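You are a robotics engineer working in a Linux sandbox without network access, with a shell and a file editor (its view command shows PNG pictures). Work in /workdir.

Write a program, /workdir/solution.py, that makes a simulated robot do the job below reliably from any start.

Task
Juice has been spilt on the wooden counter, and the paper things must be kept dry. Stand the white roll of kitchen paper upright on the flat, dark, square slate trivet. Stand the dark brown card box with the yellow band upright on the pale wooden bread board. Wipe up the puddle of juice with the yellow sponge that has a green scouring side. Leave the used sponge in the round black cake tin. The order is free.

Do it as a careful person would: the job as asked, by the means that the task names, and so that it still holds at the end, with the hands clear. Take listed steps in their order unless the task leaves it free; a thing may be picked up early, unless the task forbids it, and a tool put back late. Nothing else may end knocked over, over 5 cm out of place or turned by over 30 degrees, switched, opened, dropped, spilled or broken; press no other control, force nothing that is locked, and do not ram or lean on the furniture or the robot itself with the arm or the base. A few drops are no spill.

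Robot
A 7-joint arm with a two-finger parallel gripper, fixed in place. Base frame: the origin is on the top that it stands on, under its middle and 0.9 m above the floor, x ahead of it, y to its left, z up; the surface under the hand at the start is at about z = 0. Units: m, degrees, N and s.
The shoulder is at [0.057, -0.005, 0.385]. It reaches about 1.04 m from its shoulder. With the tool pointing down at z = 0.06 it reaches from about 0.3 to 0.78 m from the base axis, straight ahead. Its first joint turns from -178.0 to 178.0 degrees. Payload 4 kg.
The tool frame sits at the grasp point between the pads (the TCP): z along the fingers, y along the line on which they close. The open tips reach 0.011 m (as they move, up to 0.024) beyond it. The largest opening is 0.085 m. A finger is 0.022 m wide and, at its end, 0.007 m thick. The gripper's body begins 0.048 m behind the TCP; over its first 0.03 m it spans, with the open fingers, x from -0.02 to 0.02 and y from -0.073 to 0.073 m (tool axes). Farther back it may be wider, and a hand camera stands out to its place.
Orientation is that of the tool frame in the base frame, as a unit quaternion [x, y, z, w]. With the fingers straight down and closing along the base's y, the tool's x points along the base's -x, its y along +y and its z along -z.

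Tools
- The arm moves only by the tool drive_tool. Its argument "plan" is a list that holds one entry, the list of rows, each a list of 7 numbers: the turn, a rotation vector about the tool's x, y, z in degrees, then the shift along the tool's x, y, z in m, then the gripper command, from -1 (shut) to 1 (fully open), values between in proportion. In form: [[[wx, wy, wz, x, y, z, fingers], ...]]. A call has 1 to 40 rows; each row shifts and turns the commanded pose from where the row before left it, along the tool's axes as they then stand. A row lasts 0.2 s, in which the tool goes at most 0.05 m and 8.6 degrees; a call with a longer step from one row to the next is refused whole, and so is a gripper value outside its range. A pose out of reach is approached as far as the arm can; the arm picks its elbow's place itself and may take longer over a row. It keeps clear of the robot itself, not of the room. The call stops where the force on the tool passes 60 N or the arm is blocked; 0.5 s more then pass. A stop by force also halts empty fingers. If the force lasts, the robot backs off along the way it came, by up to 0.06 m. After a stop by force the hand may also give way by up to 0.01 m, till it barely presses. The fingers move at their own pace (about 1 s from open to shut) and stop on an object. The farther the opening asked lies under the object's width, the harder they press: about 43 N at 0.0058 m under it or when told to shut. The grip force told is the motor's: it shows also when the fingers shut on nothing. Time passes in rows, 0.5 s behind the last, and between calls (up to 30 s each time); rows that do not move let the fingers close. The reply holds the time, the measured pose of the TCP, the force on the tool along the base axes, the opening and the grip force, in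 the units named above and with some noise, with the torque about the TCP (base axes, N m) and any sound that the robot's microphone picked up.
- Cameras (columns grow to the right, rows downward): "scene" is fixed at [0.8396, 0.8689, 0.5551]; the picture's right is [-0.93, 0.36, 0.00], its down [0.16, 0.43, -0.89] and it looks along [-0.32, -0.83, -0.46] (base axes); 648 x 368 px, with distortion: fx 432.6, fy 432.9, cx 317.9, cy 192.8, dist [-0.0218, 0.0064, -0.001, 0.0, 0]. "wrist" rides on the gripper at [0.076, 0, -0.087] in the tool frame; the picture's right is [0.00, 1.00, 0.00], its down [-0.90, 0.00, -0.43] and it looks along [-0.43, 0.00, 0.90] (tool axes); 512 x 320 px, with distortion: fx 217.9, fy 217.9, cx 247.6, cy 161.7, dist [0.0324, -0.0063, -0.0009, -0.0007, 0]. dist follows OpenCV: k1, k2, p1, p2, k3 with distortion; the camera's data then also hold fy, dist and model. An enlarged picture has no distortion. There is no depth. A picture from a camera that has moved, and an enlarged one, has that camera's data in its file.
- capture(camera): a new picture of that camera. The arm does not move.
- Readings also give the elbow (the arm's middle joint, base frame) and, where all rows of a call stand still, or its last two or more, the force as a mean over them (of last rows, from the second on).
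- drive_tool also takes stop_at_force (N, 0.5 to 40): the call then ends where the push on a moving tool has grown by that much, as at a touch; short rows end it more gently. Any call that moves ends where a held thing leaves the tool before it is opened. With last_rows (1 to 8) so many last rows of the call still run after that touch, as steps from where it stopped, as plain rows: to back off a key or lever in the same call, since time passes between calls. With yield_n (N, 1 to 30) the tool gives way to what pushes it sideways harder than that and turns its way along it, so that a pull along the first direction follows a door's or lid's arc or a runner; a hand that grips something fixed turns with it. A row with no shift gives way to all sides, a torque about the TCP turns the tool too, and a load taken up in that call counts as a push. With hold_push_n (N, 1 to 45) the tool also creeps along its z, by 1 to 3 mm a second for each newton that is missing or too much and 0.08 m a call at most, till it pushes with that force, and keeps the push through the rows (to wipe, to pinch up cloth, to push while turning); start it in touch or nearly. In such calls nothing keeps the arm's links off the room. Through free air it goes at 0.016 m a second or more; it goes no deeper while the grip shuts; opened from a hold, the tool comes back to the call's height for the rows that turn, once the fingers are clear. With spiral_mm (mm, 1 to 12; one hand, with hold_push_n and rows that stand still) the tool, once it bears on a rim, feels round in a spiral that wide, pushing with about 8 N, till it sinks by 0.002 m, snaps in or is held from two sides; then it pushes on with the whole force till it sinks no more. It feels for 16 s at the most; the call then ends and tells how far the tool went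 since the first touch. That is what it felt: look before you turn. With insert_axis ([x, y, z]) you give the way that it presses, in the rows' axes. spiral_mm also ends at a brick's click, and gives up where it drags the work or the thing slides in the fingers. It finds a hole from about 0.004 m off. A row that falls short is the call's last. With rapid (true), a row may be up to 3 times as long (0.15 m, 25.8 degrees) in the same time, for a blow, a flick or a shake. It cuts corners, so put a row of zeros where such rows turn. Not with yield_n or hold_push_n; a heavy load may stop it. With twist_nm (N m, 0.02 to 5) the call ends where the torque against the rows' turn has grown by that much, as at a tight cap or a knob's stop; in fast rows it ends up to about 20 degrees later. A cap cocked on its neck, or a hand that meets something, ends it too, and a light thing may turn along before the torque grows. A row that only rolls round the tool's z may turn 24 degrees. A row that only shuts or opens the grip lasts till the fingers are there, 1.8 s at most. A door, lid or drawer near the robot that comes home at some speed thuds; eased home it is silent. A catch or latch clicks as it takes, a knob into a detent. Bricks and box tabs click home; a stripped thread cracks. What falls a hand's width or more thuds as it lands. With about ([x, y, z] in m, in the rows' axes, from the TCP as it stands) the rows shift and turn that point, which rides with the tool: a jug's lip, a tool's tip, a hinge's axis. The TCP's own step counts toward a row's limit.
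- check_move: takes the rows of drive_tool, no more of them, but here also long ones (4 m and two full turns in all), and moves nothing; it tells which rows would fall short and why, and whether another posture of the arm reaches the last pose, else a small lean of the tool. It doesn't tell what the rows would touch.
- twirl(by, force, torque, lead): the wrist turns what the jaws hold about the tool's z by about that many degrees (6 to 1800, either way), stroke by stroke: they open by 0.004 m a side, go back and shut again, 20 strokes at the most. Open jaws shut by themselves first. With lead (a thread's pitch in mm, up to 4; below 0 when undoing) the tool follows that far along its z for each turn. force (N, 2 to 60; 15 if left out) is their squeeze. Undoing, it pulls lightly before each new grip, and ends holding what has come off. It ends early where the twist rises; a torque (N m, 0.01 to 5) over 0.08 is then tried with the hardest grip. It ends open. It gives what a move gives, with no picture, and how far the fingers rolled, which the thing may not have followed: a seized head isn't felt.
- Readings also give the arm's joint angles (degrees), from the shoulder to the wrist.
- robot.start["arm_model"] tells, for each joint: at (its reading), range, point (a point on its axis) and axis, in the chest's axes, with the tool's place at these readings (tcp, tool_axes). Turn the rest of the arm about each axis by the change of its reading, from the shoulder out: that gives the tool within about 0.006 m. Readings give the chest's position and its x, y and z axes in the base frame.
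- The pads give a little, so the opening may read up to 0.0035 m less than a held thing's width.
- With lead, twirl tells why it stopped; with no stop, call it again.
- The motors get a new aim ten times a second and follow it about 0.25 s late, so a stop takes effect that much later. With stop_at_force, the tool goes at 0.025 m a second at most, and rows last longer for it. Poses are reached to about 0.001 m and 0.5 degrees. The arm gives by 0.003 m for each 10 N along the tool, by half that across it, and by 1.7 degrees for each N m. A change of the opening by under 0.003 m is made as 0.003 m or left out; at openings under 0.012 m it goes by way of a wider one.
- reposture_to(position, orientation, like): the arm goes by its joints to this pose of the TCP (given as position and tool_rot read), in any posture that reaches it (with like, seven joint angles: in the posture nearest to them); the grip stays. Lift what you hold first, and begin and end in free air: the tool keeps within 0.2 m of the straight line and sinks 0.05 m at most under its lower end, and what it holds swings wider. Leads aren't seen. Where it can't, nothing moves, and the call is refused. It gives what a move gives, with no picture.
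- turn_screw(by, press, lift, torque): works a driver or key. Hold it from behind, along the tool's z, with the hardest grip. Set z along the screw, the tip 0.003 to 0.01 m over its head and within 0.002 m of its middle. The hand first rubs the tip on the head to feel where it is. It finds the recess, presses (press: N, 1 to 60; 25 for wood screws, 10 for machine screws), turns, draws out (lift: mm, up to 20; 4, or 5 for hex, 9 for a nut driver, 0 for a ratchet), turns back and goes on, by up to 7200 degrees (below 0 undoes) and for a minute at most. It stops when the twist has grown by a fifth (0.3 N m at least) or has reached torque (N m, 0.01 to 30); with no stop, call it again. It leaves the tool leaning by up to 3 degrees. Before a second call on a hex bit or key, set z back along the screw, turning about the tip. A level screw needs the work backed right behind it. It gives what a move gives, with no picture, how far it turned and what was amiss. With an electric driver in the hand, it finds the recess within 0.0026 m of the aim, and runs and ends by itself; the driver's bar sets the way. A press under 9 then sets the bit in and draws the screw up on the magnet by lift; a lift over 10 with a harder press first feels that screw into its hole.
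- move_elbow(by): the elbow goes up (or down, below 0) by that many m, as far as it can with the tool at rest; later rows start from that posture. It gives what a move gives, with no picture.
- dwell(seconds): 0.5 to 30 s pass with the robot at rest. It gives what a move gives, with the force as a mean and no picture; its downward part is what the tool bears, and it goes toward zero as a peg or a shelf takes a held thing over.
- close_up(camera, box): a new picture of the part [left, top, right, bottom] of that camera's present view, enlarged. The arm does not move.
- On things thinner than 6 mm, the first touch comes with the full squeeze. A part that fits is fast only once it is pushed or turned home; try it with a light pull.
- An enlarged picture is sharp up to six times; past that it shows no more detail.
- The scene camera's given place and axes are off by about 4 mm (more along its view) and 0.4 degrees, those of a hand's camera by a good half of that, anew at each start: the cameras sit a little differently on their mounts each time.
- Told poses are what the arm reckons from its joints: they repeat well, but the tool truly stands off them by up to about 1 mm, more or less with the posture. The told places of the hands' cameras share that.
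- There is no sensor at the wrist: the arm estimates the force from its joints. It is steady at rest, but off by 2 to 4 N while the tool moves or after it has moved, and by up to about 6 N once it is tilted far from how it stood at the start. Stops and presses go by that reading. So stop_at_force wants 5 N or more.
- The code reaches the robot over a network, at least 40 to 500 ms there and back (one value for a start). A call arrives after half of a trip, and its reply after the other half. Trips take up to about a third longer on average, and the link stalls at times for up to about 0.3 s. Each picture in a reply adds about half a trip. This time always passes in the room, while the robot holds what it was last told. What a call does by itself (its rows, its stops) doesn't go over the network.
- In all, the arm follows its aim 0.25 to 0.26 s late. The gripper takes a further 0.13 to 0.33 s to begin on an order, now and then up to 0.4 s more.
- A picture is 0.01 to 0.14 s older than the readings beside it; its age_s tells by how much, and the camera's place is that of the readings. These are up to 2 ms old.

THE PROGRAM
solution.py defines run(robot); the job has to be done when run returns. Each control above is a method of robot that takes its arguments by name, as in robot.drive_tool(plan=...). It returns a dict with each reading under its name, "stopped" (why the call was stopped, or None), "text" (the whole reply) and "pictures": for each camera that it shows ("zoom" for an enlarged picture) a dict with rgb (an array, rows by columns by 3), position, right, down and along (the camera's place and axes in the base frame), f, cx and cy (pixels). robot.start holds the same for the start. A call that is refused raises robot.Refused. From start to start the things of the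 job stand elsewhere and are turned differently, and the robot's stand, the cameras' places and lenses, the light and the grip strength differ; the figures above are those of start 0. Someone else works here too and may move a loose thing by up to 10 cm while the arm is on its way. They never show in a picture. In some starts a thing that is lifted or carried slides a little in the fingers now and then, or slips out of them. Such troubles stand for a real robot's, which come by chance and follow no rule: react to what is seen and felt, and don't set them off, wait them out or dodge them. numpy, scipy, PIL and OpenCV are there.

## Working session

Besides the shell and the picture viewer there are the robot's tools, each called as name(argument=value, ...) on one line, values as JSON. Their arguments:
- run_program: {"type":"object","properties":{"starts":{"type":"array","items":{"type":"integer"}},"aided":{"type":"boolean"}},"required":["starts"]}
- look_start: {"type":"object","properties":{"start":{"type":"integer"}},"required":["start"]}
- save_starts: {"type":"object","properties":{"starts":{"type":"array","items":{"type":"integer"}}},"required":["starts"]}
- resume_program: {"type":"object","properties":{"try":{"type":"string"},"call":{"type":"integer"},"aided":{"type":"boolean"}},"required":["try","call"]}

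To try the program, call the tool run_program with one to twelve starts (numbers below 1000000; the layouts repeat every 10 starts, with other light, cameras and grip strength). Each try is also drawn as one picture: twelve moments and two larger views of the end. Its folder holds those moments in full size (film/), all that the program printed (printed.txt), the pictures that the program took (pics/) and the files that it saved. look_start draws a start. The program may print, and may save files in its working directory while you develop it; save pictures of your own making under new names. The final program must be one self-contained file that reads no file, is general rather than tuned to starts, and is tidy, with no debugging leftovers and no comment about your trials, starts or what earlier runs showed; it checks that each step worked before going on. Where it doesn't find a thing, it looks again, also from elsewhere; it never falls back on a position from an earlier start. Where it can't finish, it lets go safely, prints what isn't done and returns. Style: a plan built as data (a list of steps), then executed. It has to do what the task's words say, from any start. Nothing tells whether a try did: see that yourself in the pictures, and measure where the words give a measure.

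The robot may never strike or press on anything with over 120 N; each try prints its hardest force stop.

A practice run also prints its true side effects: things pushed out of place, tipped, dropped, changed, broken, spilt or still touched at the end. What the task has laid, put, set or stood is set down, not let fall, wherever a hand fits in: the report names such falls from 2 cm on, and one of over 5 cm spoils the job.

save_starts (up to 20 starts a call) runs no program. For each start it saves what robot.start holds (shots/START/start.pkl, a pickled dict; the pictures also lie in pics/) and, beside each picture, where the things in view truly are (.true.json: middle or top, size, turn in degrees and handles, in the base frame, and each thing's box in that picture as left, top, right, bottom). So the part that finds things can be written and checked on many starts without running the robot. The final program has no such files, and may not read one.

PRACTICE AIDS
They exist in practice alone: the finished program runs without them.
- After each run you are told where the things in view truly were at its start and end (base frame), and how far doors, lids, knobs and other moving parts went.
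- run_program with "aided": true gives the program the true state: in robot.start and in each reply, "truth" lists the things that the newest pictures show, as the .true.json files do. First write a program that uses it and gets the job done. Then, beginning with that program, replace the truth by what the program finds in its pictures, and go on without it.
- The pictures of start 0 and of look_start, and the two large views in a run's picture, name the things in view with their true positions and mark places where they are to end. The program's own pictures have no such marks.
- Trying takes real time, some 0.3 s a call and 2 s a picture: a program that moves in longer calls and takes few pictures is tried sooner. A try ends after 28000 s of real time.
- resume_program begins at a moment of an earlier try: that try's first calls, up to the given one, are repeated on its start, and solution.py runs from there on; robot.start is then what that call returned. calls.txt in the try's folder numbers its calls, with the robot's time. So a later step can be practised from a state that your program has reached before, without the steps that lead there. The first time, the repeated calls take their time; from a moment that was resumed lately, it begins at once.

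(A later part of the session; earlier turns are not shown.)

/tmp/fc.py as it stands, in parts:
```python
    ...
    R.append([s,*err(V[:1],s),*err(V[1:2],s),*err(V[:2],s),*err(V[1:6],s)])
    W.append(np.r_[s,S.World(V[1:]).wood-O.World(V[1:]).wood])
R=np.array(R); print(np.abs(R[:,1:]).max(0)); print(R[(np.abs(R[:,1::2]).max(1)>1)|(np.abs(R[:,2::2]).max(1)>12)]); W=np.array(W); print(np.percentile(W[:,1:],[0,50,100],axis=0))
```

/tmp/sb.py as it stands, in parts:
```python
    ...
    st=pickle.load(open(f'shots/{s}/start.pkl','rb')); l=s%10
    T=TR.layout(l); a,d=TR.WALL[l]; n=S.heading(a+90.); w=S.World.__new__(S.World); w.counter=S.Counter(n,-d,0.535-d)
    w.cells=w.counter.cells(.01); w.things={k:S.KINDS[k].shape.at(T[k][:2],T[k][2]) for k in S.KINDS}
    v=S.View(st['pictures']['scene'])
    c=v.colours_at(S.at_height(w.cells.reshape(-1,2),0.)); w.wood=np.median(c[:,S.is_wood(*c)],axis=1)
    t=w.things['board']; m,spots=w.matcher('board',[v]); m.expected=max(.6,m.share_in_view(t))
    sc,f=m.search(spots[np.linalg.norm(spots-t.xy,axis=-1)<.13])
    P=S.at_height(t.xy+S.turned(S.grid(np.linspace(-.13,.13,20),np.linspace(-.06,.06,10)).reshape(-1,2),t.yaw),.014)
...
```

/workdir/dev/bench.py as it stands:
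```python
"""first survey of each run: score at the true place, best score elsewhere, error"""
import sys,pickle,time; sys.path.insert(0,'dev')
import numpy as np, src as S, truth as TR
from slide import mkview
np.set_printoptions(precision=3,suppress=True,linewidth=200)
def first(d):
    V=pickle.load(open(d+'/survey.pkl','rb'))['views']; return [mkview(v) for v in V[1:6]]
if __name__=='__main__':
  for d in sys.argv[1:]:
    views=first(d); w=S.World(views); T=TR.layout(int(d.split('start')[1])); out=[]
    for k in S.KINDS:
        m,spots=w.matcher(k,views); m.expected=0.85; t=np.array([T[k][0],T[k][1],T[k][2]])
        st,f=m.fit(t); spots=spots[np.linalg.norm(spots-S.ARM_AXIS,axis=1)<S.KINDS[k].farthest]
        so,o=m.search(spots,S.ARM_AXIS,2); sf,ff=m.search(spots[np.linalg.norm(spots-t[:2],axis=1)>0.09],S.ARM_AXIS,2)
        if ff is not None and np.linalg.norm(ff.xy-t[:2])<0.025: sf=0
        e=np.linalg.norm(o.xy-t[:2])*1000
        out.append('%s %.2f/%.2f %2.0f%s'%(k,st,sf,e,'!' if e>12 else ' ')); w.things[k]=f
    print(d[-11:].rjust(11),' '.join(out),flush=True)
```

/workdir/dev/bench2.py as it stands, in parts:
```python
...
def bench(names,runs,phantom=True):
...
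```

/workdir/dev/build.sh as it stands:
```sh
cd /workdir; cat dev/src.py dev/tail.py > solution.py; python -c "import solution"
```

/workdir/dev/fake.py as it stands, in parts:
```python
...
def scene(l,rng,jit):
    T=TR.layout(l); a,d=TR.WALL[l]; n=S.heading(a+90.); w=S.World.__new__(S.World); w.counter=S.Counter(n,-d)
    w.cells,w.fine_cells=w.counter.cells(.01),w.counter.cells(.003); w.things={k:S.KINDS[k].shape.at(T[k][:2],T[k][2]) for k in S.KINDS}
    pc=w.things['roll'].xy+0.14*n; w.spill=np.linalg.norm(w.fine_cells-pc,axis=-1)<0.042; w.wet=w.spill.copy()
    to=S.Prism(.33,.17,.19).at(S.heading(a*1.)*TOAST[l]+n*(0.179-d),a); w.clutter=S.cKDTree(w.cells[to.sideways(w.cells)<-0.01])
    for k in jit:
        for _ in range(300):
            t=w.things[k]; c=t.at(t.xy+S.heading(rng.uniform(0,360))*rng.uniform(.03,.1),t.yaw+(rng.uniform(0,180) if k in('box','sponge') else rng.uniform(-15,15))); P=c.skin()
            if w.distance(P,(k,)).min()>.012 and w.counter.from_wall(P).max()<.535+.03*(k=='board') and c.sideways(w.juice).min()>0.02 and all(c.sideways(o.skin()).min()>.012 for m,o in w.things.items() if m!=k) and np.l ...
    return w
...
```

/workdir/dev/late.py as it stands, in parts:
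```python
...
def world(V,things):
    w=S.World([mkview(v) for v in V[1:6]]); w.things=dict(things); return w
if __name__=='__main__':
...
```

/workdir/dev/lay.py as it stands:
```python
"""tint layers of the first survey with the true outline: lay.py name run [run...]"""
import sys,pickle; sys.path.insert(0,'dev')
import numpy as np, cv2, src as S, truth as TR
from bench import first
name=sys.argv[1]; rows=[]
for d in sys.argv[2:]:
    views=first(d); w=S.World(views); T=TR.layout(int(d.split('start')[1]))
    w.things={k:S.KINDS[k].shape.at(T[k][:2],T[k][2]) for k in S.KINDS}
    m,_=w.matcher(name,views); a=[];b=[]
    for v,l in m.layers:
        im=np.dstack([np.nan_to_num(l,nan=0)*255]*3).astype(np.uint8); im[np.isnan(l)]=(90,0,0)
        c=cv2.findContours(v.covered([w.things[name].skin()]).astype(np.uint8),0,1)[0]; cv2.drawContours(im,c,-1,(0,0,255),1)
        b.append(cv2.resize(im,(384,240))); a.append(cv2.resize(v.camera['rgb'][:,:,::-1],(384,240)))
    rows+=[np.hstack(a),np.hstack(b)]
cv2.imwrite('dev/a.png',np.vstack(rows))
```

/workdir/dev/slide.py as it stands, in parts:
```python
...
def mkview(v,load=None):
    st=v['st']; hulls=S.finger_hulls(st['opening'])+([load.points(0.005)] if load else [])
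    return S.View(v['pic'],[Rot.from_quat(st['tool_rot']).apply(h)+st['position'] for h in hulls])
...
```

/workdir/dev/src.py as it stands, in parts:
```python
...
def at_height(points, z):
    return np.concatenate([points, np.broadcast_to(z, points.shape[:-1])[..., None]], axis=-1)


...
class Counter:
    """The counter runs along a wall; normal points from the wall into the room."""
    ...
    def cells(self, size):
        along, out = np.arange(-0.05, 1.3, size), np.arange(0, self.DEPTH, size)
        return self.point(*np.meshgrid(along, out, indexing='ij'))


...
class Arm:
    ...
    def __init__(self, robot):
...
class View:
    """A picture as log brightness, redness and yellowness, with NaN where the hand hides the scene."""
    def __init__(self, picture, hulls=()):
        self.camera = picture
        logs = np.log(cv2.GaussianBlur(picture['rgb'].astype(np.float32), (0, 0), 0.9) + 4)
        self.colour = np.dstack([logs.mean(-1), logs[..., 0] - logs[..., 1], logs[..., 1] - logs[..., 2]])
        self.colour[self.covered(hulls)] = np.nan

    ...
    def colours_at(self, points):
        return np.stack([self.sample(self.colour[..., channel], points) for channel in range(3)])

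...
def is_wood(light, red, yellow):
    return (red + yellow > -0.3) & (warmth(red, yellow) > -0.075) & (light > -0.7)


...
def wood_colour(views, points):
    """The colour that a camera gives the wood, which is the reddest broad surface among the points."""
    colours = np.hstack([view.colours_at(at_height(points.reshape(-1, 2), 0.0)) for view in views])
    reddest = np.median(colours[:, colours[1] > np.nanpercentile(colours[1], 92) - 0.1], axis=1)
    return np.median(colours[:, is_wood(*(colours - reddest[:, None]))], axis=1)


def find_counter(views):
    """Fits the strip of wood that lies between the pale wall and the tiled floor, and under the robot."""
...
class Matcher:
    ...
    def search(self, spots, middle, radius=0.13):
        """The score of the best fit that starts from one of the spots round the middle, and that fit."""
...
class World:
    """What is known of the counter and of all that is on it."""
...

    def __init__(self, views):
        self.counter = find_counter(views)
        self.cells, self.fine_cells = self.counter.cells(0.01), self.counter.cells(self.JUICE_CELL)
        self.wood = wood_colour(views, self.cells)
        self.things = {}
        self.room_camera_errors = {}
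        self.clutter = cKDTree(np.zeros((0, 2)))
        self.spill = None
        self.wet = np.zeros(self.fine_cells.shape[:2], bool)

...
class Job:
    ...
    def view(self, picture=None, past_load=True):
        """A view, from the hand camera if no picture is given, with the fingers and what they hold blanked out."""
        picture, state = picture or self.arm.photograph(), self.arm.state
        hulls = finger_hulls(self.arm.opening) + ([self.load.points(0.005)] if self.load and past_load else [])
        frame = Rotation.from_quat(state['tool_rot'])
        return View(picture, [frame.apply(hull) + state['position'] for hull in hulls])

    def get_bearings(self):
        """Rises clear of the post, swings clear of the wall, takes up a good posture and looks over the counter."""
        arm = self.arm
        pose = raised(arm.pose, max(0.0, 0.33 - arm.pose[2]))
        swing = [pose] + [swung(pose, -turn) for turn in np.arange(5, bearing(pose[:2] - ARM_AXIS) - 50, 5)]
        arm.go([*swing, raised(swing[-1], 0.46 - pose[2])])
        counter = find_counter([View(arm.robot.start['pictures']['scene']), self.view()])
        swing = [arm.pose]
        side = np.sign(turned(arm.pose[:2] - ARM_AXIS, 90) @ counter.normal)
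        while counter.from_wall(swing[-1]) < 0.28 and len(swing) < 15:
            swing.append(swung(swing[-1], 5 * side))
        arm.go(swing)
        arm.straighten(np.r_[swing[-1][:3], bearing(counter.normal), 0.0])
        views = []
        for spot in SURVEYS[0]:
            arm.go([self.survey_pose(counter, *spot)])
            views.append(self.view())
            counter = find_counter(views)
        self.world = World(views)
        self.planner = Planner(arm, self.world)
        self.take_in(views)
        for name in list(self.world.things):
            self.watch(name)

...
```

```bash
cd /workdir && python - <<'E'
s=open('dev/src.py').read()
def rep(a,b,n=1):
    global s
    assert s.count(a)==n,(s.count(a),a)
    s=s.replace(a,b)
rep('''        counter = find_counter([View(arm.robot.start['pictures']['scene']), self.view()])
        swing = [arm.pose]
''','''        first_view = self.view()
        counter, swing = find_counter([first_view]), [arm.pose]
''')
rep('''            counter = find_counter(views)
        self.world = World(views)
''','''            counter = find_counter([first_view, *views])
        self.world = World(counter, views)
''')
rep('''    def __init__(self, views):
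        self.counter = find_counter(views)
        self.cells, self.fine_cells = self.counter.cells(0.01), self.counter.cells(self.JUICE_CELL)
''','''    def __init__(self, counter, views):
        self.counter = counter
        self.cells, self.fine_cells = counter.cells(0.01), counter.cells(self.JUICE_CELL)
''')
open('dev/src.py','w').write(s)
import re
t=open('dev/late.py').read().replace("w=S.World([mkview(v) for v in V[1:6]]);","vs=[mkview(v) for v in V[1:6]]; w=S.World(S.find_counter(vs),vs);"); open('dev/late.py','w').write(t)
for f in ('dev/bench.py','dev/lay.py'):
    t=open(f).read().replace("S.World(views)","S.World(S.find_counter(views),views)"); open(f,'w').write(t)
t=open('/tmp/sb.py').read().replace("S.Counter(n,-d,0.535-d)","S.Counter(n,-d)").replace("c=v.colours_at(S.at_height(w.cells.reshape(-1,2),0.)); w.wood=np.median(c[:,S.is_wood(*c)],axis=1)","w.wood=S.wood_colour([v],w.cells)").replace("m.search(spots[np.linalg.norm(spots-t.xy,axis=-1)<.13])","m.search(spots,t.xy)"); open('/tmp/sb.py','w').write(t)
E
python /tmp/sb.py | awk '$2<0.7' | cut -c1-60; python dev/bench.py $(ls -d runs/022* | grep -v 165) runs/016*; (cat dev/src.py dev/tail.py; echo "PLAN.clear()") > solution.py
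```

```text
5 0.61 share 1.00 [-4.  2.] 0 col [ 0.414 -0.069  0.027] war
10 0.56 share 1.00 [31. -8.] 0 col [ 0.454 -0.064  0.014] wa
15 0.13 share 1.00 [  7. 112.] 89 col [ 0.32  -0.033  0.036]
20 0.00 share 1.00 None None col [ 0.296 -0.012  0.029] warm
28 0.49 share 1.00 [27. -1.] 0 col [ 0.603 -0.098 -0.015] wa
30 0.00 share 1.00 None None col [ 0.177 -0.007  0.025] warm
128 0.66 share 1.00 [12. -7.] 1 col [ 0.555 -0.09   0.026] w
148 0.66 share 1.00 [3. 8.] 0 col [ 0.588 -0.098  0.017] war
158 0.66 share 1.00 [-5. -3.] 0 col [ 0.561 -0.077  0.051] w
165 0.60 share 1.00 [11.  8.] 0 col [ 0.473 -0.086  0.026] w
188 0.65 share 1.00 [ 5. -6.] 1 col [ 0.537 -0.069  0.071] w
195 0.68 share 1.00 [ 9. -3.] 1 col [ 0.462 -0.079  0.04 ] w
22_start102 roll 0.99/0.17  2  box 0.93/0.59  5  tin 0.74/0.16  6  sponge 1.00/0.01  4  board 0.99/0.50  3  trivet 1.00/0.35  2 
22_start103 roll 0.99/0.26  1  box 0.98/0.49  2  tin 0.91/0.18  2  sponge 0.98/0.01  2  board 0.92/0.48  2  trivet 0.83/0.34  0 
22_start128 roll 0.97/0.21  4  box 1.00/0.51  5  tin 0.73/0.23  6  sponge 0.78/0.00  8  board 0.79/0.36  4  trivet 1.00/0.30  7 
22_start135 roll 1.00/0.23  2  box 0.89/0.51  1  tin 0.76/0.17  3  sponge 0.96/0.00  1  board 0.89/0.44  2  trivet 0.88/0.30  1 
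22_start138 roll 0.97/0.18  2  box 0.99/0.52  3  tin 0.76/0.13  2  sponge 0.82/0.00  2  board 0.89/0.53  2  trivet 1.00/0.28  0 
22_start148 roll 0.96/0.21  3  box 1.00/0.50  1  tin 0.82/0.24  2  sponge 0.80/0.00  0  board 0.89/0.00  6  trivet 1.00/0.29  5 
22_start152 roll 0.98/0.20  4  box 0.98/0.60  1  tin 0.80/0.00  2  sponge 1.00/0.00  2  board 1.00/0.00  4  trivet 1.00/0.35  3 
22_start168 roll 0.97/0.19  2  box 0.86/0.48  3  tin 0.79/0.25  0  sponge 0.82/0.00  4  board 0.89/0.39  2  trivet 1.00/0.31  3 
022_start25 roll 0.99/0.17  3  box 0.87/0.56  4  tin 0.77/0.15  6  sponge 0.89/0.00 10  board 0.87/0.45  5  trivet 0.90/0.29  4 
022_start27 roll 0.99/0.22  3  box 0.87/0.60  2  tin 0.66/0.14  4  sponge 0.99/0.01  4  board 0.92/0.44  3  trivet 0.95/0.27  3 
022_start30 roll 1.00/0.20  2  box 0.93/0.51  3  tin 0.85/0.23  4  sponge 0.97/0.00  4  board 0.88/0.45  3  trivet 0.99/0.33  3 
016_start50 roll 1.00/0.19  3  box 0.88/0.51  4  tin 0.74/0.20  5  sponge 0.97/0.01  7  board 0.85/0.41  2  trivet 0.97/0.31  4 
016_start51 roll 0.95/0.15  4  box 0.89/0.45  3  tin 0.99/0.15  4  sponge 0.99/0.00  4  board 0.90/0.43  4  trivet 1.00/0.37  3 
016_start52 roll 0.99/0.19  1  box 0.98/0.57  2  tin 0.82/0.11  2  sponge 1.00/0.01  1  board 1.00/0.00  4  trivet 1.00/0.36  4 
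016_start53 roll 0.99/0.20  1  box 0.99/0.49  3  tin 0.96/0.17  5  sponge 0.99/0.00  2  board 0.95/0.44  1  trivet 0.83/0.33  3 
016_start54 roll 1.00/0.18  3  box 0.88/0.49  4  tin 0.83/0.21  5  sponge 0.99/0.01  6  board 0.95/0.53  4  trivet 1.00/0.30  4 
016_start55 roll 0.99/0.21  4  box 0.88/0.59  3  tin 0.79/0.12  3  sponge 0.95/0.04  4  board 0.87/0.49  5  trivet 0.87/0.32  5 
016_start56 roll 1.00/0.17  4  box 0.96/0.48  4  tin 0.77/0.20  3  sponge 0.99/0.00  7  board 0.94/0.48  5  trivet 1.00/0.28  6 
016_start57 roll 0.98/0.20  4  box 0.86/0.54  5  tin 0.78/0.14  4  sponge 1.00/0.01  4  board 0.91/0.50  4  trivet 0.95/0.28  5 
016_start58 roll 0.98/0.20  1  box 1.00/0.47  1  tin 0.77/0.22  2  sponge 0.78/0.00  2  board 0.86/0.39  2  trivet 1.00/0.30  2 
016_start59 roll 1.00/0.20  3  box 0.73/0.51  3  tin 0.96/0.21  2  sponge 0.99/0.01  4  board 1.00/0.50  4  trivet 1.00/0.30  3 
```

```bash
cd /workdir && sed -i 's/return (red + yellow > -0.3) & (warmth/return (red + yellow > -0.22) \& (warmth/' dev/src.py && sed -i 's/S.World(V\[1:\]).wood/S.World(S.find_counter(V),V[1:]).wood/' /tmp/fc.py && (python /tmp/sb.py | awk '$2<0.65' | cut -c1-60 & python /tmp/fc.py; wait);  (cat dev/src.py dev/tail.py dev/inject.py; echo "MODE='early'") > solution.py
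```

```text
5 0.61 share 1.00 [-5.  2.] 0 col [ 0.409 -0.07   0.024] war
10 0.55 share 1.00 [31. -8.] 0 col [ 0.443 -0.066  0.011] wa
15 0.13 share 1.00 [  7. 112.] 89 col [ 0.311 -0.038  0.031]
20 0.06 share 1.00 [ 60. -61.] -88 col [ 0.304 -0.036  0.013
28 0.48 share 1.00 [27. -2.] 0 col [ 0.615 -0.104 -0.026] wa
30 0.00 share 1.00 None None col [ 0.183 -0.011  0.018] warm
165 0.60 share 1.00 [11.  8.] 0 col [ 0.471 -0.087  0.024] w
start picture [[ 0.     1.    14.   ]
 [ 4.     9.    16.687]]
[[ 20.    -14.      9.38 ]
 [ 23.    -11.    -16.687]]
[ 1.    14.     1.     9.901  1.     6.     1.     6.   ]
[[ 20.      0.    -14.      0.      1.      1.     -2.901   0.     -4.   ]]
[[-0.032 -0.002 -0.003]
 [-0.005  0.004  0.007]
 [ 0.013  0.013  0.022]]
```

run_program(starts=[165,20,21,27,29,38], aided=true)

```text
start 165: the program ran to its end; ended at 452 s after 224 calls; force stops 0; side effects: none; picture: runs/023_start165/film.png
truly, at the start (base frame, m): kitchen roll middle [0.595, 0.441, 0.135], turned -47.0 degrees; trivet middle [0.711, 0.32, 0.004], turned 144.0 degrees; chicory box middle [0.571, 0.156, 0.08], turned -13.0 degrees; bread board middle [0.606, 0.722, 0.007], turned -142.0 degrees; sponge middle [0.169, 0.236, 0.016]; cake tin middle [0.402, 0.055, 0.038], turned 126.0 degrees
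truly, at the end (base frame, m): kitchen roll middle [0.695, 0.32, 0.143], turned -64.0 degrees; trivet middle [0.711, 0.32, 0.004], turned 144.0 degrees; chicory box middle [0.602, 0.725, 0.094], turned -127.0 degrees; bread board middle [0.606, 0.722, 0.007], turned -142.0 degrees; cake tin middle [0.402, 0.055, 0.038], turned 126.0 degrees; toaster lever middle [0.834, 0.551, 0.125], slid to -0.0 (shut 0.0, open 0.076); toaster browning dial middle [0.757, 0.432, 0.038], turned to 100.0 degrees (shut 0.0, open 250.0); toaster middle [0.856, 0.574, 0.095], turned -45.0 degrees
truly, parts that move: toaster lever slides from 0 (shut) to 76 (open) mm: -0 at the start, -0 to -0 on the way, -0 at the end; toaster browning dial turns from 0 (shut) to 250 (open) degrees: 100 at the start, 100 to 100 on the way, 100 at the end; toaster cancel button slides from 0 (shut) to 2 (open) mm: -0 at the start, -0 to -0 on the way, -0 at the end
shift roll [-0.058 -0.062]
shift trivet [-0.054  0.036]
  Trouble: the trivet is no longer where it was
shift box [-0.049 -0.006]
shift board [ 0.019 -0.04 ]
  Trouble: the board is no longer where it was
shift sponge [-0.051  0.047]
  Trouble: there is no clear way within reach
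shift tin [-0.05  -0.005]
  Trouble: there is no clear way within reach
All done.
cpu 41

start 20: the program ran to its end; ended at 376 s after 182 calls; force stops 0; side effects: none; picture: runs/023_start20/film.png
truly, at the start (base frame, m): kitchen roll middle [0.504, 0.0, 0.135], turned 180.0 degrees; trivet middle [0.52, -0.17, 0.004], turned 180.0 degrees; chicory box middle [0.253, 0.151, 0.08], turned 89.0 degrees; bread board middle [0.776, 0.165, 0.007], turned 169.0 degrees; sponge middle [0.341, 0.133, 0.016]; cake tin middle [0.3, -0.17, 0.038], turned 180.0 degrees
truly, at the end (base frame, m): kitchen roll middle [0.522, -0.17, 0.143], turned 175.0 degrees; trivet middle [0.52, -0.17, 0.004], turned 180.0 degrees; chicory box middle [0.777, 0.168, 0.094], turned -167.0 degrees; bread board middle [0.776, 0.165, 0.007], turned 169.0 degrees; cake tin middle [0.3, -0.17, 0.038], turned 180.0 degrees; toaster lever middle [0.78, -0.1, 0.125], slid to -0.0 (shut 0.0, open 0.076); toaster middle [0.811, -0.1, 0.095], turned -90.0 degrees
truly, parts that move: toaster browning dial turns from 0 (shut) to 250 (open) degrees: 100 at the start, 100 to 100 on the way, 100 at the end; toaster lever slides from 0 (shut) to 76 (open) mm: -0 at the start, -0 to -0 on the way, -0 at the end; toaster cancel button slides from 0 (shut) to 2 (open) mm: -0 at the start, -0 to -0 on the way, -0 at the end
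shift roll [-0.041  0.038]
shift trivet [-0.012  0.073]
  Trouble: the trivet is no longer where it was
shift box [0.006 0.048]
shift board [-0.065 -0.043]
  Trouble: the board is no longer where it was
shift sponge [0.02  0.064]
shift tin [0.019 0.079]
  Trouble: the tin is no longer where it was
All done.
cpu 21

start 21: the program ran to its end; ended at 359 s after 177 calls; force stops 0; side effects: none; picture: runs/023_start21/film.png
truly, at the start (base frame, m): kitchen roll middle [0.573, -0.092, 0.135], turned -160.0 degrees; trivet middle [0.62, -0.27, 0.004], turned 180.0 degrees; chicory box middle [0.459, -0.131, 0.08], turned 92.0 degrees; bread board middle [0.951, 0.072, 0.007], turned -179.0 degrees; sponge middle [0.435, 0.08, 0.016]; cake tin middle [0.284, -0.139, 0.038], turned 2.0 degrees
truly, at the end (base frame, m): kitchen roll middle [0.62, -0.264, 0.143], turned -169.0 degrees; trivet middle [0.62, -0.27, 0.004], turned 180.0 degrees; chicory box middle [0.95, 0.074, 0.094], turned -176.0 degrees; bread board middle [0.951, 0.072, 0.007], turned -179.0 degrees; sponge middle [0.287, -0.129, 0.02]; cake tin middle [0.284, -0.139, 0.038], turned 2.0 degrees; toaster lever middle [0.88, -0.2, 0.125], slid to -0.0 (shut 0.0, open 0.076); toaster middle [0.911, -0.2, 0.095], turned -90.0 degrees; toaster browning dial middle [0.741, -0.23, 0.038], turned to 100.0 degrees (shut 0.0, open 250.0)
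truly, parts that move: toaster lever slides from 0 (shut) to 76 (open) mm: -0 at the start, -0 to -0 on the way, -0 at the end; toaster browning dial turns from 0 (shut) to 250 (open) degrees: 100 at the start, 100 to 100 on the way, 100 at the end; toaster cancel button slides from 0 (shut) to 2 (open) mm: -0 at the start, -0 to -0 on the way, -0 at the end
shift roll [ 0.059 -0.024]
shift trivet [-0.     0.076]
  Trouble: the trivet is no longer where it was
shift box [-0.019 -0.069]
  Trouble: the box is no longer where it was
shift board [-0.047 -0.083]
shift sponge [0.012 0.066]
shift tin [0.038 0.083]
  Trouble: the tin is no longer where it was
All done.
cpu 21

start 27: the program ran to its end; ended at 345 s after 169 calls; force stops 0; side effects: none; picture: runs/023_start27/film.png
truly, at the start (base frame, m): kitchen roll middle [0.704, -0.1, 0.135], turned 180.0 degrees; trivet middle [0.72, -0.27, 0.004], turned 180.0 degrees; chicory box middle [0.319, -0.067, 0.08], turned 117.0 degrees; bread board middle [1.037, 0.061, 0.007], turned -12.0 degrees; sponge middle [0.453, -0.066, 0.016]; cake tin middle [0.5, -0.27, 0.038], turned 180.0 degrees; apple juice bottle stopper middle [-0.03, -0.27, 0.266], turned 180.0 degrees; apple juice bottle wire bail middle [-0.029, -0.27, 0.258], turned to 0.0 degrees (shut 0.0, open 105.0); apple juice bottle middle [-0.03, -0.27, 0.128], turned 180.0 degrees
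truly, at the end (base frame, m): kitchen roll middle [0.718, -0.27, 0.143], turned 156.0 degrees; trivet middle [0.72, -0.27, 0.004], turned 180.0 degrees; chicory box middle [0.978, 0.066, 0.094], turned 4.0 degrees; bread board middle [1.037, 0.061, 0.007], turned -12.0 degrees; sponge middle [0.5, -0.269, 0.02]; cake tin middle [0.5, -0.27, 0.038], turned 180.0 degrees; toaster lever middle [0.98, -0.2, 0.125], slid to -0.0 (shut 0.0, open 0.076); toaster middle [1.011, -0.2, 0.095], turned -90.0 degrees; toaster browning dial middle [0.841, -0.23, 0.038], turned to 100.0 degrees (shut 0.0, open 250.0)
truly, parts that move: apple juice bottle wire bail turns from 0 (shut) to 105 (open) degrees: 0 at the start, 0 to 0 on the way, 0 at the end; toaster browning dial turns from 0 (shut) to 250 (open) degrees: 100 at the start, 100 to 100 on the way, 100 at the end; toaster cancel button slides from 0 (shut) to 2 (open) mm: -0 at the start, -0 to -0 on the way, -0 at the end; toaster lever slides from 0 (shut) to 76 (open) mm: -0 at the start, -0 to -0 on the way, -0 at the end
shift roll [-0.071  0.018]
shift trivet [-0.007  0.083]
  Trouble: the trivet is no longer where it was
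shift box [0.03  0.069]
  Trouble: the box is no longer where it was
shift board [-0.008 -0.047]
shift sponge [0.093 0.006]
shift tin [0.008 0.049]
All done.
cpu 20

start 29: the program ran to its end; ended at 342 s after 186 calls; force stops 0; side effects: none; picture: runs/023_start29/film.png
truly, at the start (base frame, m): kitchen roll middle [0.63, -0.037, 0.135], turned 6.0 degrees; trivet middle [0.67, -0.22, 0.004], turned 180.0 degrees; chicory box middle [0.52, -0.245, 0.08], turned 121.0 degrees; bread board middle [0.97, 0.104, 0.007], turned -180.0 degrees; sponge middle [0.399, 0.162, 0.016]; cake tin middle [0.333, -0.126, 0.038], turned 2.0 degrees; toaster browning dial middle [0.791, -0.18, 0.038], turned to 100.0 degrees (shut 0.0, open 250.0); toaster cancel button middle [0.794, -0.12, 0.038], slid to -0.0 (shut 0.0, open 0.002)
truly, at the end (base frame, m): kitchen roll middle [0.67, -0.214, 0.143], turned 7.0 degrees; trivet middle [0.67, -0.22, 0.004], turned 180.0 degrees; chicory box middle [0.972, 0.106, 0.094], turned 7.0 degrees; bread board middle [0.97, 0.104, 0.007], turned -180.0 degrees; sponge middle [0.336, -0.124, 0.02]; cake tin middle [0.333, -0.126, 0.038], turned 2.0 degrees; toaster lever middle [0.93, -0.15, 0.125], slid to -0.0 (shut 0.0, open 0.076); toaster middle [0.961, -0.15, 0.095], turned -90.0 degrees
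truly, parts that move: toaster browning dial turns from 0 (shut) to 250 (open) degrees: 100 at the start, 100 to 100 on the way, 100 at the end; toaster cancel button slides from 0 (shut) to 2 (open) mm: -0 at the start, -0 to -0 on the way, -0 at the end; toaster lever slides from 0 (shut) to 76 (open) mm: -0 at the start, -0 to -0 on the way, -0 at the end
shift roll [-0.067  0.009]
shift trivet [0.005 0.051]
  Trouble: the trivet is no longer where it was
shift box [0.013 0.059]
shift board [-0.044 -0.02 ]
shift sponge [ 0.068 -0.051]
shift tin [-0.008  0.043]
  Trouble: the tin is no longer where it was
All done.
cpu 25

start 38: the program ran to its end; ended at 483 s after 265 calls; force stops 0; side effects: none; picture: runs/023_start38/film.png
truly, at the start (base frame, m): kitchen roll middle [0.414, 0.44, 0.135], turned 137.0 degrees; trivet middle [0.559, 0.318, 0.004], turned -135.0 degrees; chicory box middle [0.245, 0.388, 0.08], turned -56.0 degrees; bread board middle [0.528, 0.797, 0.007], turned -139.0 degrees; sponge middle [0.079, 0.264, 0.016]; cake tin middle [0.403, 0.163, 0.038], turned -135.0 degrees; toaster browning dial middle [0.616, 0.432, 0.038], turned to 100.0 degrees (shut 0.0, open 250.0)
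truly, at the end (base frame, m): kitchen roll middle [0.561, 0.32, 0.143], turned 136.0 degrees; trivet middle [0.559, 0.318, 0.004], turned -135.0 degrees; chicory box middle [0.527, 0.803, 0.094], turned -120.0 degrees; bread board middle [0.53, 0.801, 0.007], turned -139.0 degrees; sponge middle [0.404, 0.16, 0.02]; cake tin middle [0.403, 0.163, 0.038], turned -135.0 degrees
truly, parts that move: toaster browning dial turns from 0 (shut) to 250 (open) degrees: 100 at the start, 100 to 100 on the way, 100 at the end; toaster lever slides from 0 (shut) to 76 (open) mm: -0 at the start, -0 to -0 on the way, -0 at the end; toaster cancel button slides from 0 (shut) to 2 (open) mm: -0 at the start, -0 to -0 on the way, -0 at the end
shift roll [0.058 0.011]
shift trivet [-0.009  0.048]
  Trouble: the trivet is no longer where it was
shift box [-0.087 -0.03 ]
  Trouble: the box has slid in the fingers
shift board [-0.012 -0.089]
  Trouble: the box has slid in the fingers
shift sponge [0.059 0.077]
  Trouble: the sponge is no longer where it was
shift tin [-0.085 -0.027]
  Trouble: the tin is no longer where it was
  Trouble: the tin is not to be seen standing anywhere
All done.
cpu 47
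```

```bash
cd /workdir && grep -n "Trouble\|shift\|^Now" runs/023_start38/log.txt; n=$(grep -n "not to be seen" runs/023_start38/log.txt | cut -d: -f1); sed -n "$((n-45)),$((n+3))p" runs/023_start38/log.txt | grep -v choose | cut -c1-150
```

```text
24:Now: stand the kitchen roll on the trivet
25:shift roll [0.058 0.011]
50:shift trivet [-0.009  0.048]
62:  Trouble: the trivet is no longer where it was
127:Now: stand the box on the bread board
128:shift box [-0.087 -0.03 ]
184:  Trouble: the box has slid in the fingers
214:Now: stand the box on the bread board
304:shift board [-0.012 -0.089]
316:  Trouble: the box has slid in the fingers
350:Now: wipe up the juice with the sponge
351:shift sponge [0.059 0.077]
360:  Trouble: the sponge is no longer where it was
387:Now: wipe up the juice with the sponge
427:Now: leave the sponge in the cake tin
428:shift tin [-0.085 -0.027]
437:  Trouble: the tin is no longer where it was
517:Now: leave the sponge in the cake tin
518:  Trouble: the tin is not to be seen standing anywhere
548:Now: stand the box on the bread board
  #208 drive t=382 [0.2298, 0.2188, 0.2745] [21.5, 9.4, -33.9, 126.0, 7.0, 46.5, 1.2] F [-1.3, 0.3, -0.6] op 0.0456 6.4  
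  #209 picture 76 [(' roll', [0.561, 0.32, 0.143], 136.0, 0), ('y box', [0.487, 0.544, 0.08], -128.0, 0), ('ponge', [0.228, 0.216, 0.256], None, None)
    locate tin? 0.46 (0.69) [0.406 0.163 0.    0.   ]
    locate tin?? 0.60 (0.69) [0.414 0.154 0.    0.   ]
  #210 drive t=386 [0.2503, 0.152, 0.2324] [6.2, 11.9, -36.9, 135.6, 12.5, 35.3, 49.5] F [0.1, 0.7, -0.4] op 0.0456 5.8  
  #211 picture 77 [(' roll', [0.561, 0.32, 0.143], 136.0, 0), ('y box', [0.487, 0.544, 0.08], -128.0, 0), ('ponge', [0.251, 0.149, 0.215], None, None)
    locate tin? 0.64 (0.78) [0.409 0.164 0.    0.   ]
    locate tin?? 0.64 (0.78) [0.41  0.164 0.    0.   ]
    locate trivet? 0.36 (0.34) [ 0.56   0.318  0.    42.922]
    locate trivet?? 0.25 (0.34) [0.496 0.203 0.    6.967]
  #212 drive t=391 [0.3215, 0.1468, 0.1792] [5.2, 26.7, -30.9, 130.6, 28.3, 28.9, 57.4] F [-0.1, 0.3, -1.4] op 0.0456 6.2  
  #213 picture 78 [(' roll', [0.561, 0.32, 0.143], 136.0, 0), ('y box', [0.487, 0.544, 0.08], -128.0, 0), ('ponge', [0.323, 0.144, 0.161], None, None)
    locate tin? 0.86 (0.50) [0.404 0.166 0.    0.   ]
    locate trivet? 0.19 (0.41) [ 0.557  0.315  0.    46.495]
    locate trivet?? 0.33 (0.41) [0.491 0.212 0.    9.956]
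  #214 drive t=396 [0.4018, 0.164, 0.1276] [7.6, 39.6, -24.9, 118.6, 33.5, 28.8, 58.0] F [-1.0, 0.9, 0.8] op 0.0456 6.5  
  #215 picture 79 [(' roll', [0.561, 0.32, 0.143], 136.0, 0), ('y box', [0.487, 0.544, 0.08], -128.0, 0), ('ponge', [0.403, 0.161, 0.11], None, None)]
    locate tin? 0.91 (0.50) [0.403 0.166 0.    0.   ]
    locate trivet? 0.06 (0.38) [ 0.56   0.316  0.    44.001]
    locate trivet?? 0.31 (0.38) [ 0.552  0.276  0.    41.594]
  #216 drive t=402 [0.4033, 0.1635, 0.0332] [16.9, 51.5, -11.5, 119.0, 41.6, 13.3, 50.5] F [0.6, 0.5, 3.6] op 0.0461 6.6 stopped in row 26: the force 
    touch [  0.403   0.164   0.033 115.418   0.097]
  #217 drive t=404 [0.4024, 0.1632, 0.0324] [17.2, 51.6, -11.2, 119.1, 41.7, 13.0, 50.3] F [1.5, 1.0, -0.4] op 0.082 0.0  
  #218 drive t=405 [0.4031, 0.1641, 0.0737] [12.9, 46.2, -17.5, 119.3, 39.0, 20.0, 53.1] F [-0.2, 0.4, -1.9] op 0.082 0.0  
  #219 picture 80 [(' roll', [0.561, 0.32, 0.143], 136.0, 0), ('y box', [0.487, 0.544, 0.08], -128.0, 0), ('ponge', [0.404, 0.16, 0.02], None, None)]
    locate tin 0.18 (0.60) [0.407 0.21  0.    0.   ]
    locate tin 0.13 (0.85) [0.407 0.21  0.    0.   ]
    locate sponge 0.86 (1.00) [  0.404   0.153   0.    115.73 ]
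    locate trivet 0.19 (0.60) [ 0.523  0.204  0.    -3.505]
    locate trivet 0.15 (0.85) [ 0.344  0.163  0.    -2.605]
  #220 picture 81 [(' roll', [0.561, 0.32, 0.143], 136.0, 0), ('y box', [0.487, 0.544, 0.08], -128.0, 0), ('ponge', [0.404, 0.16, 0.02], None, None)]
    locate tin 0.14 (0.85) [0.412 0.207 0.    0.   ]
    locate sponge 0.91 (1.00) [  0.404   0.154   0.    115.289]
    locate trivet 0.14 (0.85) [ 0.344  0.159  0.    -4.627]
Now: leave the sponge in the cake tin
  Trouble: the tin is not to be seen standing anywhere
  #221 drive t=410 [0.4029, 0.1647, 0.1238] [7.9, 40.2, -24.7, 118.5, 34.3, 28.3, 57.2] F [-1.1, 1.0, -0.7] op 0.082 0.0  
```

```bash
cd /workdir && grep -n "Trouble\|shift\|^Now" runs/023_start165/log.txt; for n in $(grep -n "no clear way" runs/023_start165/log.txt | cut -d: -f1); do sed -n "$((n-22)),$((n+1))p" runs/023_start165/log.txt | cut -c1-190; echo ......; done
```

```text
24:Now: stand the kitchen roll on the trivet
25:shift roll [-0.058 -0.062]
53:shift trivet [-0.054  0.036]
62:  Trouble: the trivet is no longer where it was
137:Now: stand the box on the bread board
138:shift box [-0.049 -0.006]
269:shift board [ 0.019 -0.04 ]
277:  Trouble: the board is no longer where it was
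333:Now: wipe up the juice with the sponge
334:shift sponge [-0.051  0.047]
338:  Trouble: there is no clear way within reach
362:Now: wipe up the juice with the sponge
397:Now: leave the sponge in the cake tin
398:shift tin [-0.05  -0.005]
421:  Trouble: there is no clear way within reach
458:Now: leave the sponge in the cake tin
  #123 repos t=237 [0.4752, 0.4051, 0.4293] [38.2, 40.0, 0.9, 45.4, -12.6, 95.9, 96.3] F [-0.9, 2.1, -0.9] op 0.0851 0.0  
  #124 picture 44 [(' roll', [0.695, 0.32, 0.143], -64.0, 0), ('y box', [0.602, 0.725, 0.094], -127.0, 0), ('ponge', [0.169, 0.236, 0.016], None, None)]
    choose 3 20.0 [  0.567   0.27    0.42  135.      0.   ] None [[  0.475   0.405   0.429 134.825  11.986] [  0.521   0.338   0.425 134.913   5.993] [  0.567   0.27    0.42  135.      0.   
  #125 drive t=239 [0.5682, 0.2699, 0.4195] [29.4, 38.4, 4.0, 48.9, -2.7, 92.9, 108.8] F [-0.3, 3.3, 0.7] op 0.0851 0.0  
  #126 picture 45 [(' roll', [0.695, 0.32, 0.143], -64.0, 0), ('y box', [0.602, 0.725, 0.094], -127.0, 0), ('ponge', [0.169, 0.236, 0.016], None, None)]
    choose 2 30.0 [  0.433   0.136   0.43  135.      0.   ] None [[  0.568   0.27    0.419 135.227   0.255] [  0.501   0.203   0.425 135.114   0.128] [  0.433   0.136   0.43  135.      0.   
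  #127 drive t=242 [0.433, 0.1366, 0.4316] [24.5, 12.0, 5.5, 88.2, -0.9, 79.9, 116.1] F [-0.3, 3.7, 0.0] op 0.0851 0.1  
  #128 picture 46 [(' roll', [0.695, 0.32, 0.143], -64.0, 0), ('y box', [0.602, 0.725, 0.094], -127.0, 0), ('ponge', [0.169, 0.236, 0.016], None, None)]
    choose 1 40.0 [  0.334   0.249   0.45  135.     15.   ] None [[  0.433   0.137   0.432 135.078  -0.193] [  0.384   0.193   0.441 135.039   7.403] [  0.334   0.249   0.45  135.     15.   
  #129 drive t=244 [0.335, 0.2492, 0.4496] [29.2, 10.1, -0.8, 89.2, -14.5, 84.8, 106.8] F [-1.5, 2.6, -0.8] op 0.0851 0.0  
  #130 picture 47 [(' roll', [0.695, 0.32, 0.143], -64.0, 0), ('y box', [0.602, 0.725, 0.094], -127.0, 0), ('ponge', [0.169, 0.236, 0.016], None, None)]
    locate roll 0.83 (1.00) [0.693 0.32  0.008 0.   ]
    locate box 0.79 (1.00) [ 0.602  0.725  0.014 55.281]
    locate tin 0.80 (1.00) [0.399 0.053 0.    0.   ]
    locate sponge 0.94 (0.84) [  0.163   0.234   0.    162.801]
    locate board 0.84 (0.81) [ 0.603  0.724  0.    38.549]
    locate trivet 0.87 (0.91) [ 0.708  0.32   0.    54.584]
Now: wipe up the juice with the sponge
shift sponge [-0.051  0.047]
  #131 drive t=247 [0.3349, 0.2492, 0.4495] [29.2, 10.1, -0.8, 89.2, -14.5, 84.8, 106.8] F [-1.5, 2.6, -0.8] op 0.0823 0.1  
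    choose 2 1.786759121247311 [  0.1     0.283   0.063 -12.91   24.   ] Grip(along=-0.012, across=0, up=0.029, tilt=24, cost=np.float64(0.8173843640526903)) None
    choose 2 1.8749209087649945 [  0.1     0.283   0.063 167.09  -24.   ] Grip(along=0.012, across=0, up=0.029, tilt=-24, cost=np.float64(1.0497816108663967)) None
  Trouble: there is no clear way within reach
    choose 5 0.0 [  0.334   0.249   0.45  135.     15.   ] None [[  0.335   0.249   0.45  135.044  15.047] [  0.334   0.249   0.45  135.022  15.024] [  0.334   0.249   0.45  135.     15.   ]
......
    choose 200 0.16753408027031186 [ 0.348  0.048  0.144 69.466 12.   ] Grip(along=0, across=0, up=0.029, tilt=12, cost=np.float64(0.3254722479743576)) None
    choose 200 0.17803408027031187 [ 0.348  0.048  0.144 84.466 12.   ] Grip(along=0, across=0, up=0.029, tilt=12, cost=np.float64(0.3254722479743576)) None
    choose 200 0.18853408027031182 [ 0.348  0.048  0.144 99.466 12.   ] Grip(along=0, across=0, up=0.029, tilt=12, cost=np.float64(0.3254722479743576)) None
    choose 200 0.19903408027031183 [  0.348   0.048   0.144 114.466  12.   ] Grip(along=0, across=0, up=0.029, tilt=12, cost=np.float64(0.3254722479743576)) None
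    choose 200 0.20953408027031184 [  0.348   0.048   0.144 129.466  12.   ] Grip(along=0, across=0, up=0.029, tilt=12, cost=np.float64(0.3254722479743576)) [[  0.381   0.413   0.268  52.422
  #167 drive t=326 [0.3707, 0.3036, 0.2266] [47.3, 24.7, 11.0, 114.9, -22.3, 33.3, 55.9] F [-1.3, 3.7, -0.2] op 0.0469 5.2  
  #168 picture 61 [(' roll', [0.695, 0.32, 0.143], -64.0, 0), ('y box', [0.602, 0.725, 0.094], -127.0, 0), ('ponge', [0.371, 0.302, 0.208], None, None)]
    locate trivet? 0.82 (0.44) [ 0.707  0.321  0.    54.044]
  #169 drive t=333 [0.359, 0.1755, 0.1769] [17.3, 27.0, -3.1, 126.2, -23.4, 27.2, 103.1] F [0.0, 3.1, -0.7] op 0.0469 5.8  
  #170 picture 62 [(' roll', [0.695, 0.32, 0.143], -64.0, 0), ('y box', [0.602, 0.725, 0.094], -127.0, 0), ('ponge', [0.36, 0.174, 0.158], None, None)]
  #171 drive t=339 [0.348, 0.0478, 0.1277] [-7.1, 35.1, -8.8, 128.5, -10.4, 24.7, 139.2] F [-0.6, 3.0, -0.7] op 0.0469 5.9  
  #172 picture 63 [(' roll', [0.695, 0.32, 0.143], -64.0, 0), ('y box', [0.602, 0.725, 0.094], -127.0, 0), ('ponge', [0.35, 0.046, 0.109], None, None)]
    locate tin? 0.60 (0.59) [  0.401   0.055   0.    -19.144]
    locate tin?? 0.59 (0.59) [0.401 0.054 0.    0.   ]
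    choose 196 0.12576098623581444 [ 0.401  0.055  0.144  9.239 12.   ] Grip(along=0, across=0, up=0.029, tilt=12, cost=np.float64(0.3254722479743576)) None
    choose 196 0.13626098623581442 [ 0.401  0.055  0.144 24.239 12.   ] Grip(along=0, across=0, up=0.029, tilt=12, cost=np.float64(0.3254722479743576)) None
    choose 196 0.14676098623581446 [ 0.401  0.055  0.144 39.239 12.   ] Grip(along=0, across=0, up=0.029, tilt=12, cost=np.float64(0.3254722479743576)) None
    choose 196 0.15726098623581444 [ 0.401  0.055  0.144 54.239 12.   ] Grip(along=0, across=0, up=0.029, tilt=12, cost=np.float64(0.3254722479743576)) None
    choose 196 0.16626098623581448 [ 0.401  0.055  0.144 -5.761 12.   ] Grip(along=0, across=0, up=0.029, tilt=12, cost=np.float64(0.3254722479743576)) None
    choose 196 0.16776098623581445 [ 0.401  0.055  0.144 69.239 12.   ] Grip(along=0, across=0, up=0.029, tilt=12, cost=np.float64(0.3254722479743576)) None
    choose 196 0.20676098623581443 [  0.401   0.055   0.144 -20.761  12.   ] Grip(along=0, across=0, up=0.029, tilt=12, cost=np.float64(0.3254722479743576)) None
    choose 196 0.23048611337051159 [ 0.41   0.052  0.144  9.239 12.   ] Grip(along=0, across=0, up=0.029, tilt=12, cost=np.float64(0.3254722479743576)) None
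  Trouble: there is no clear way within reach
    choose 200 0.30699166487711793 [ 0.32   0.263  0.069 45.376 12.   ] Grip(along=0, across=0, up=0.029, tilt=12, cost=np.float64(0.3254722479743576)) [[  0.348   0.048   0.128 129.823  12.
......
```

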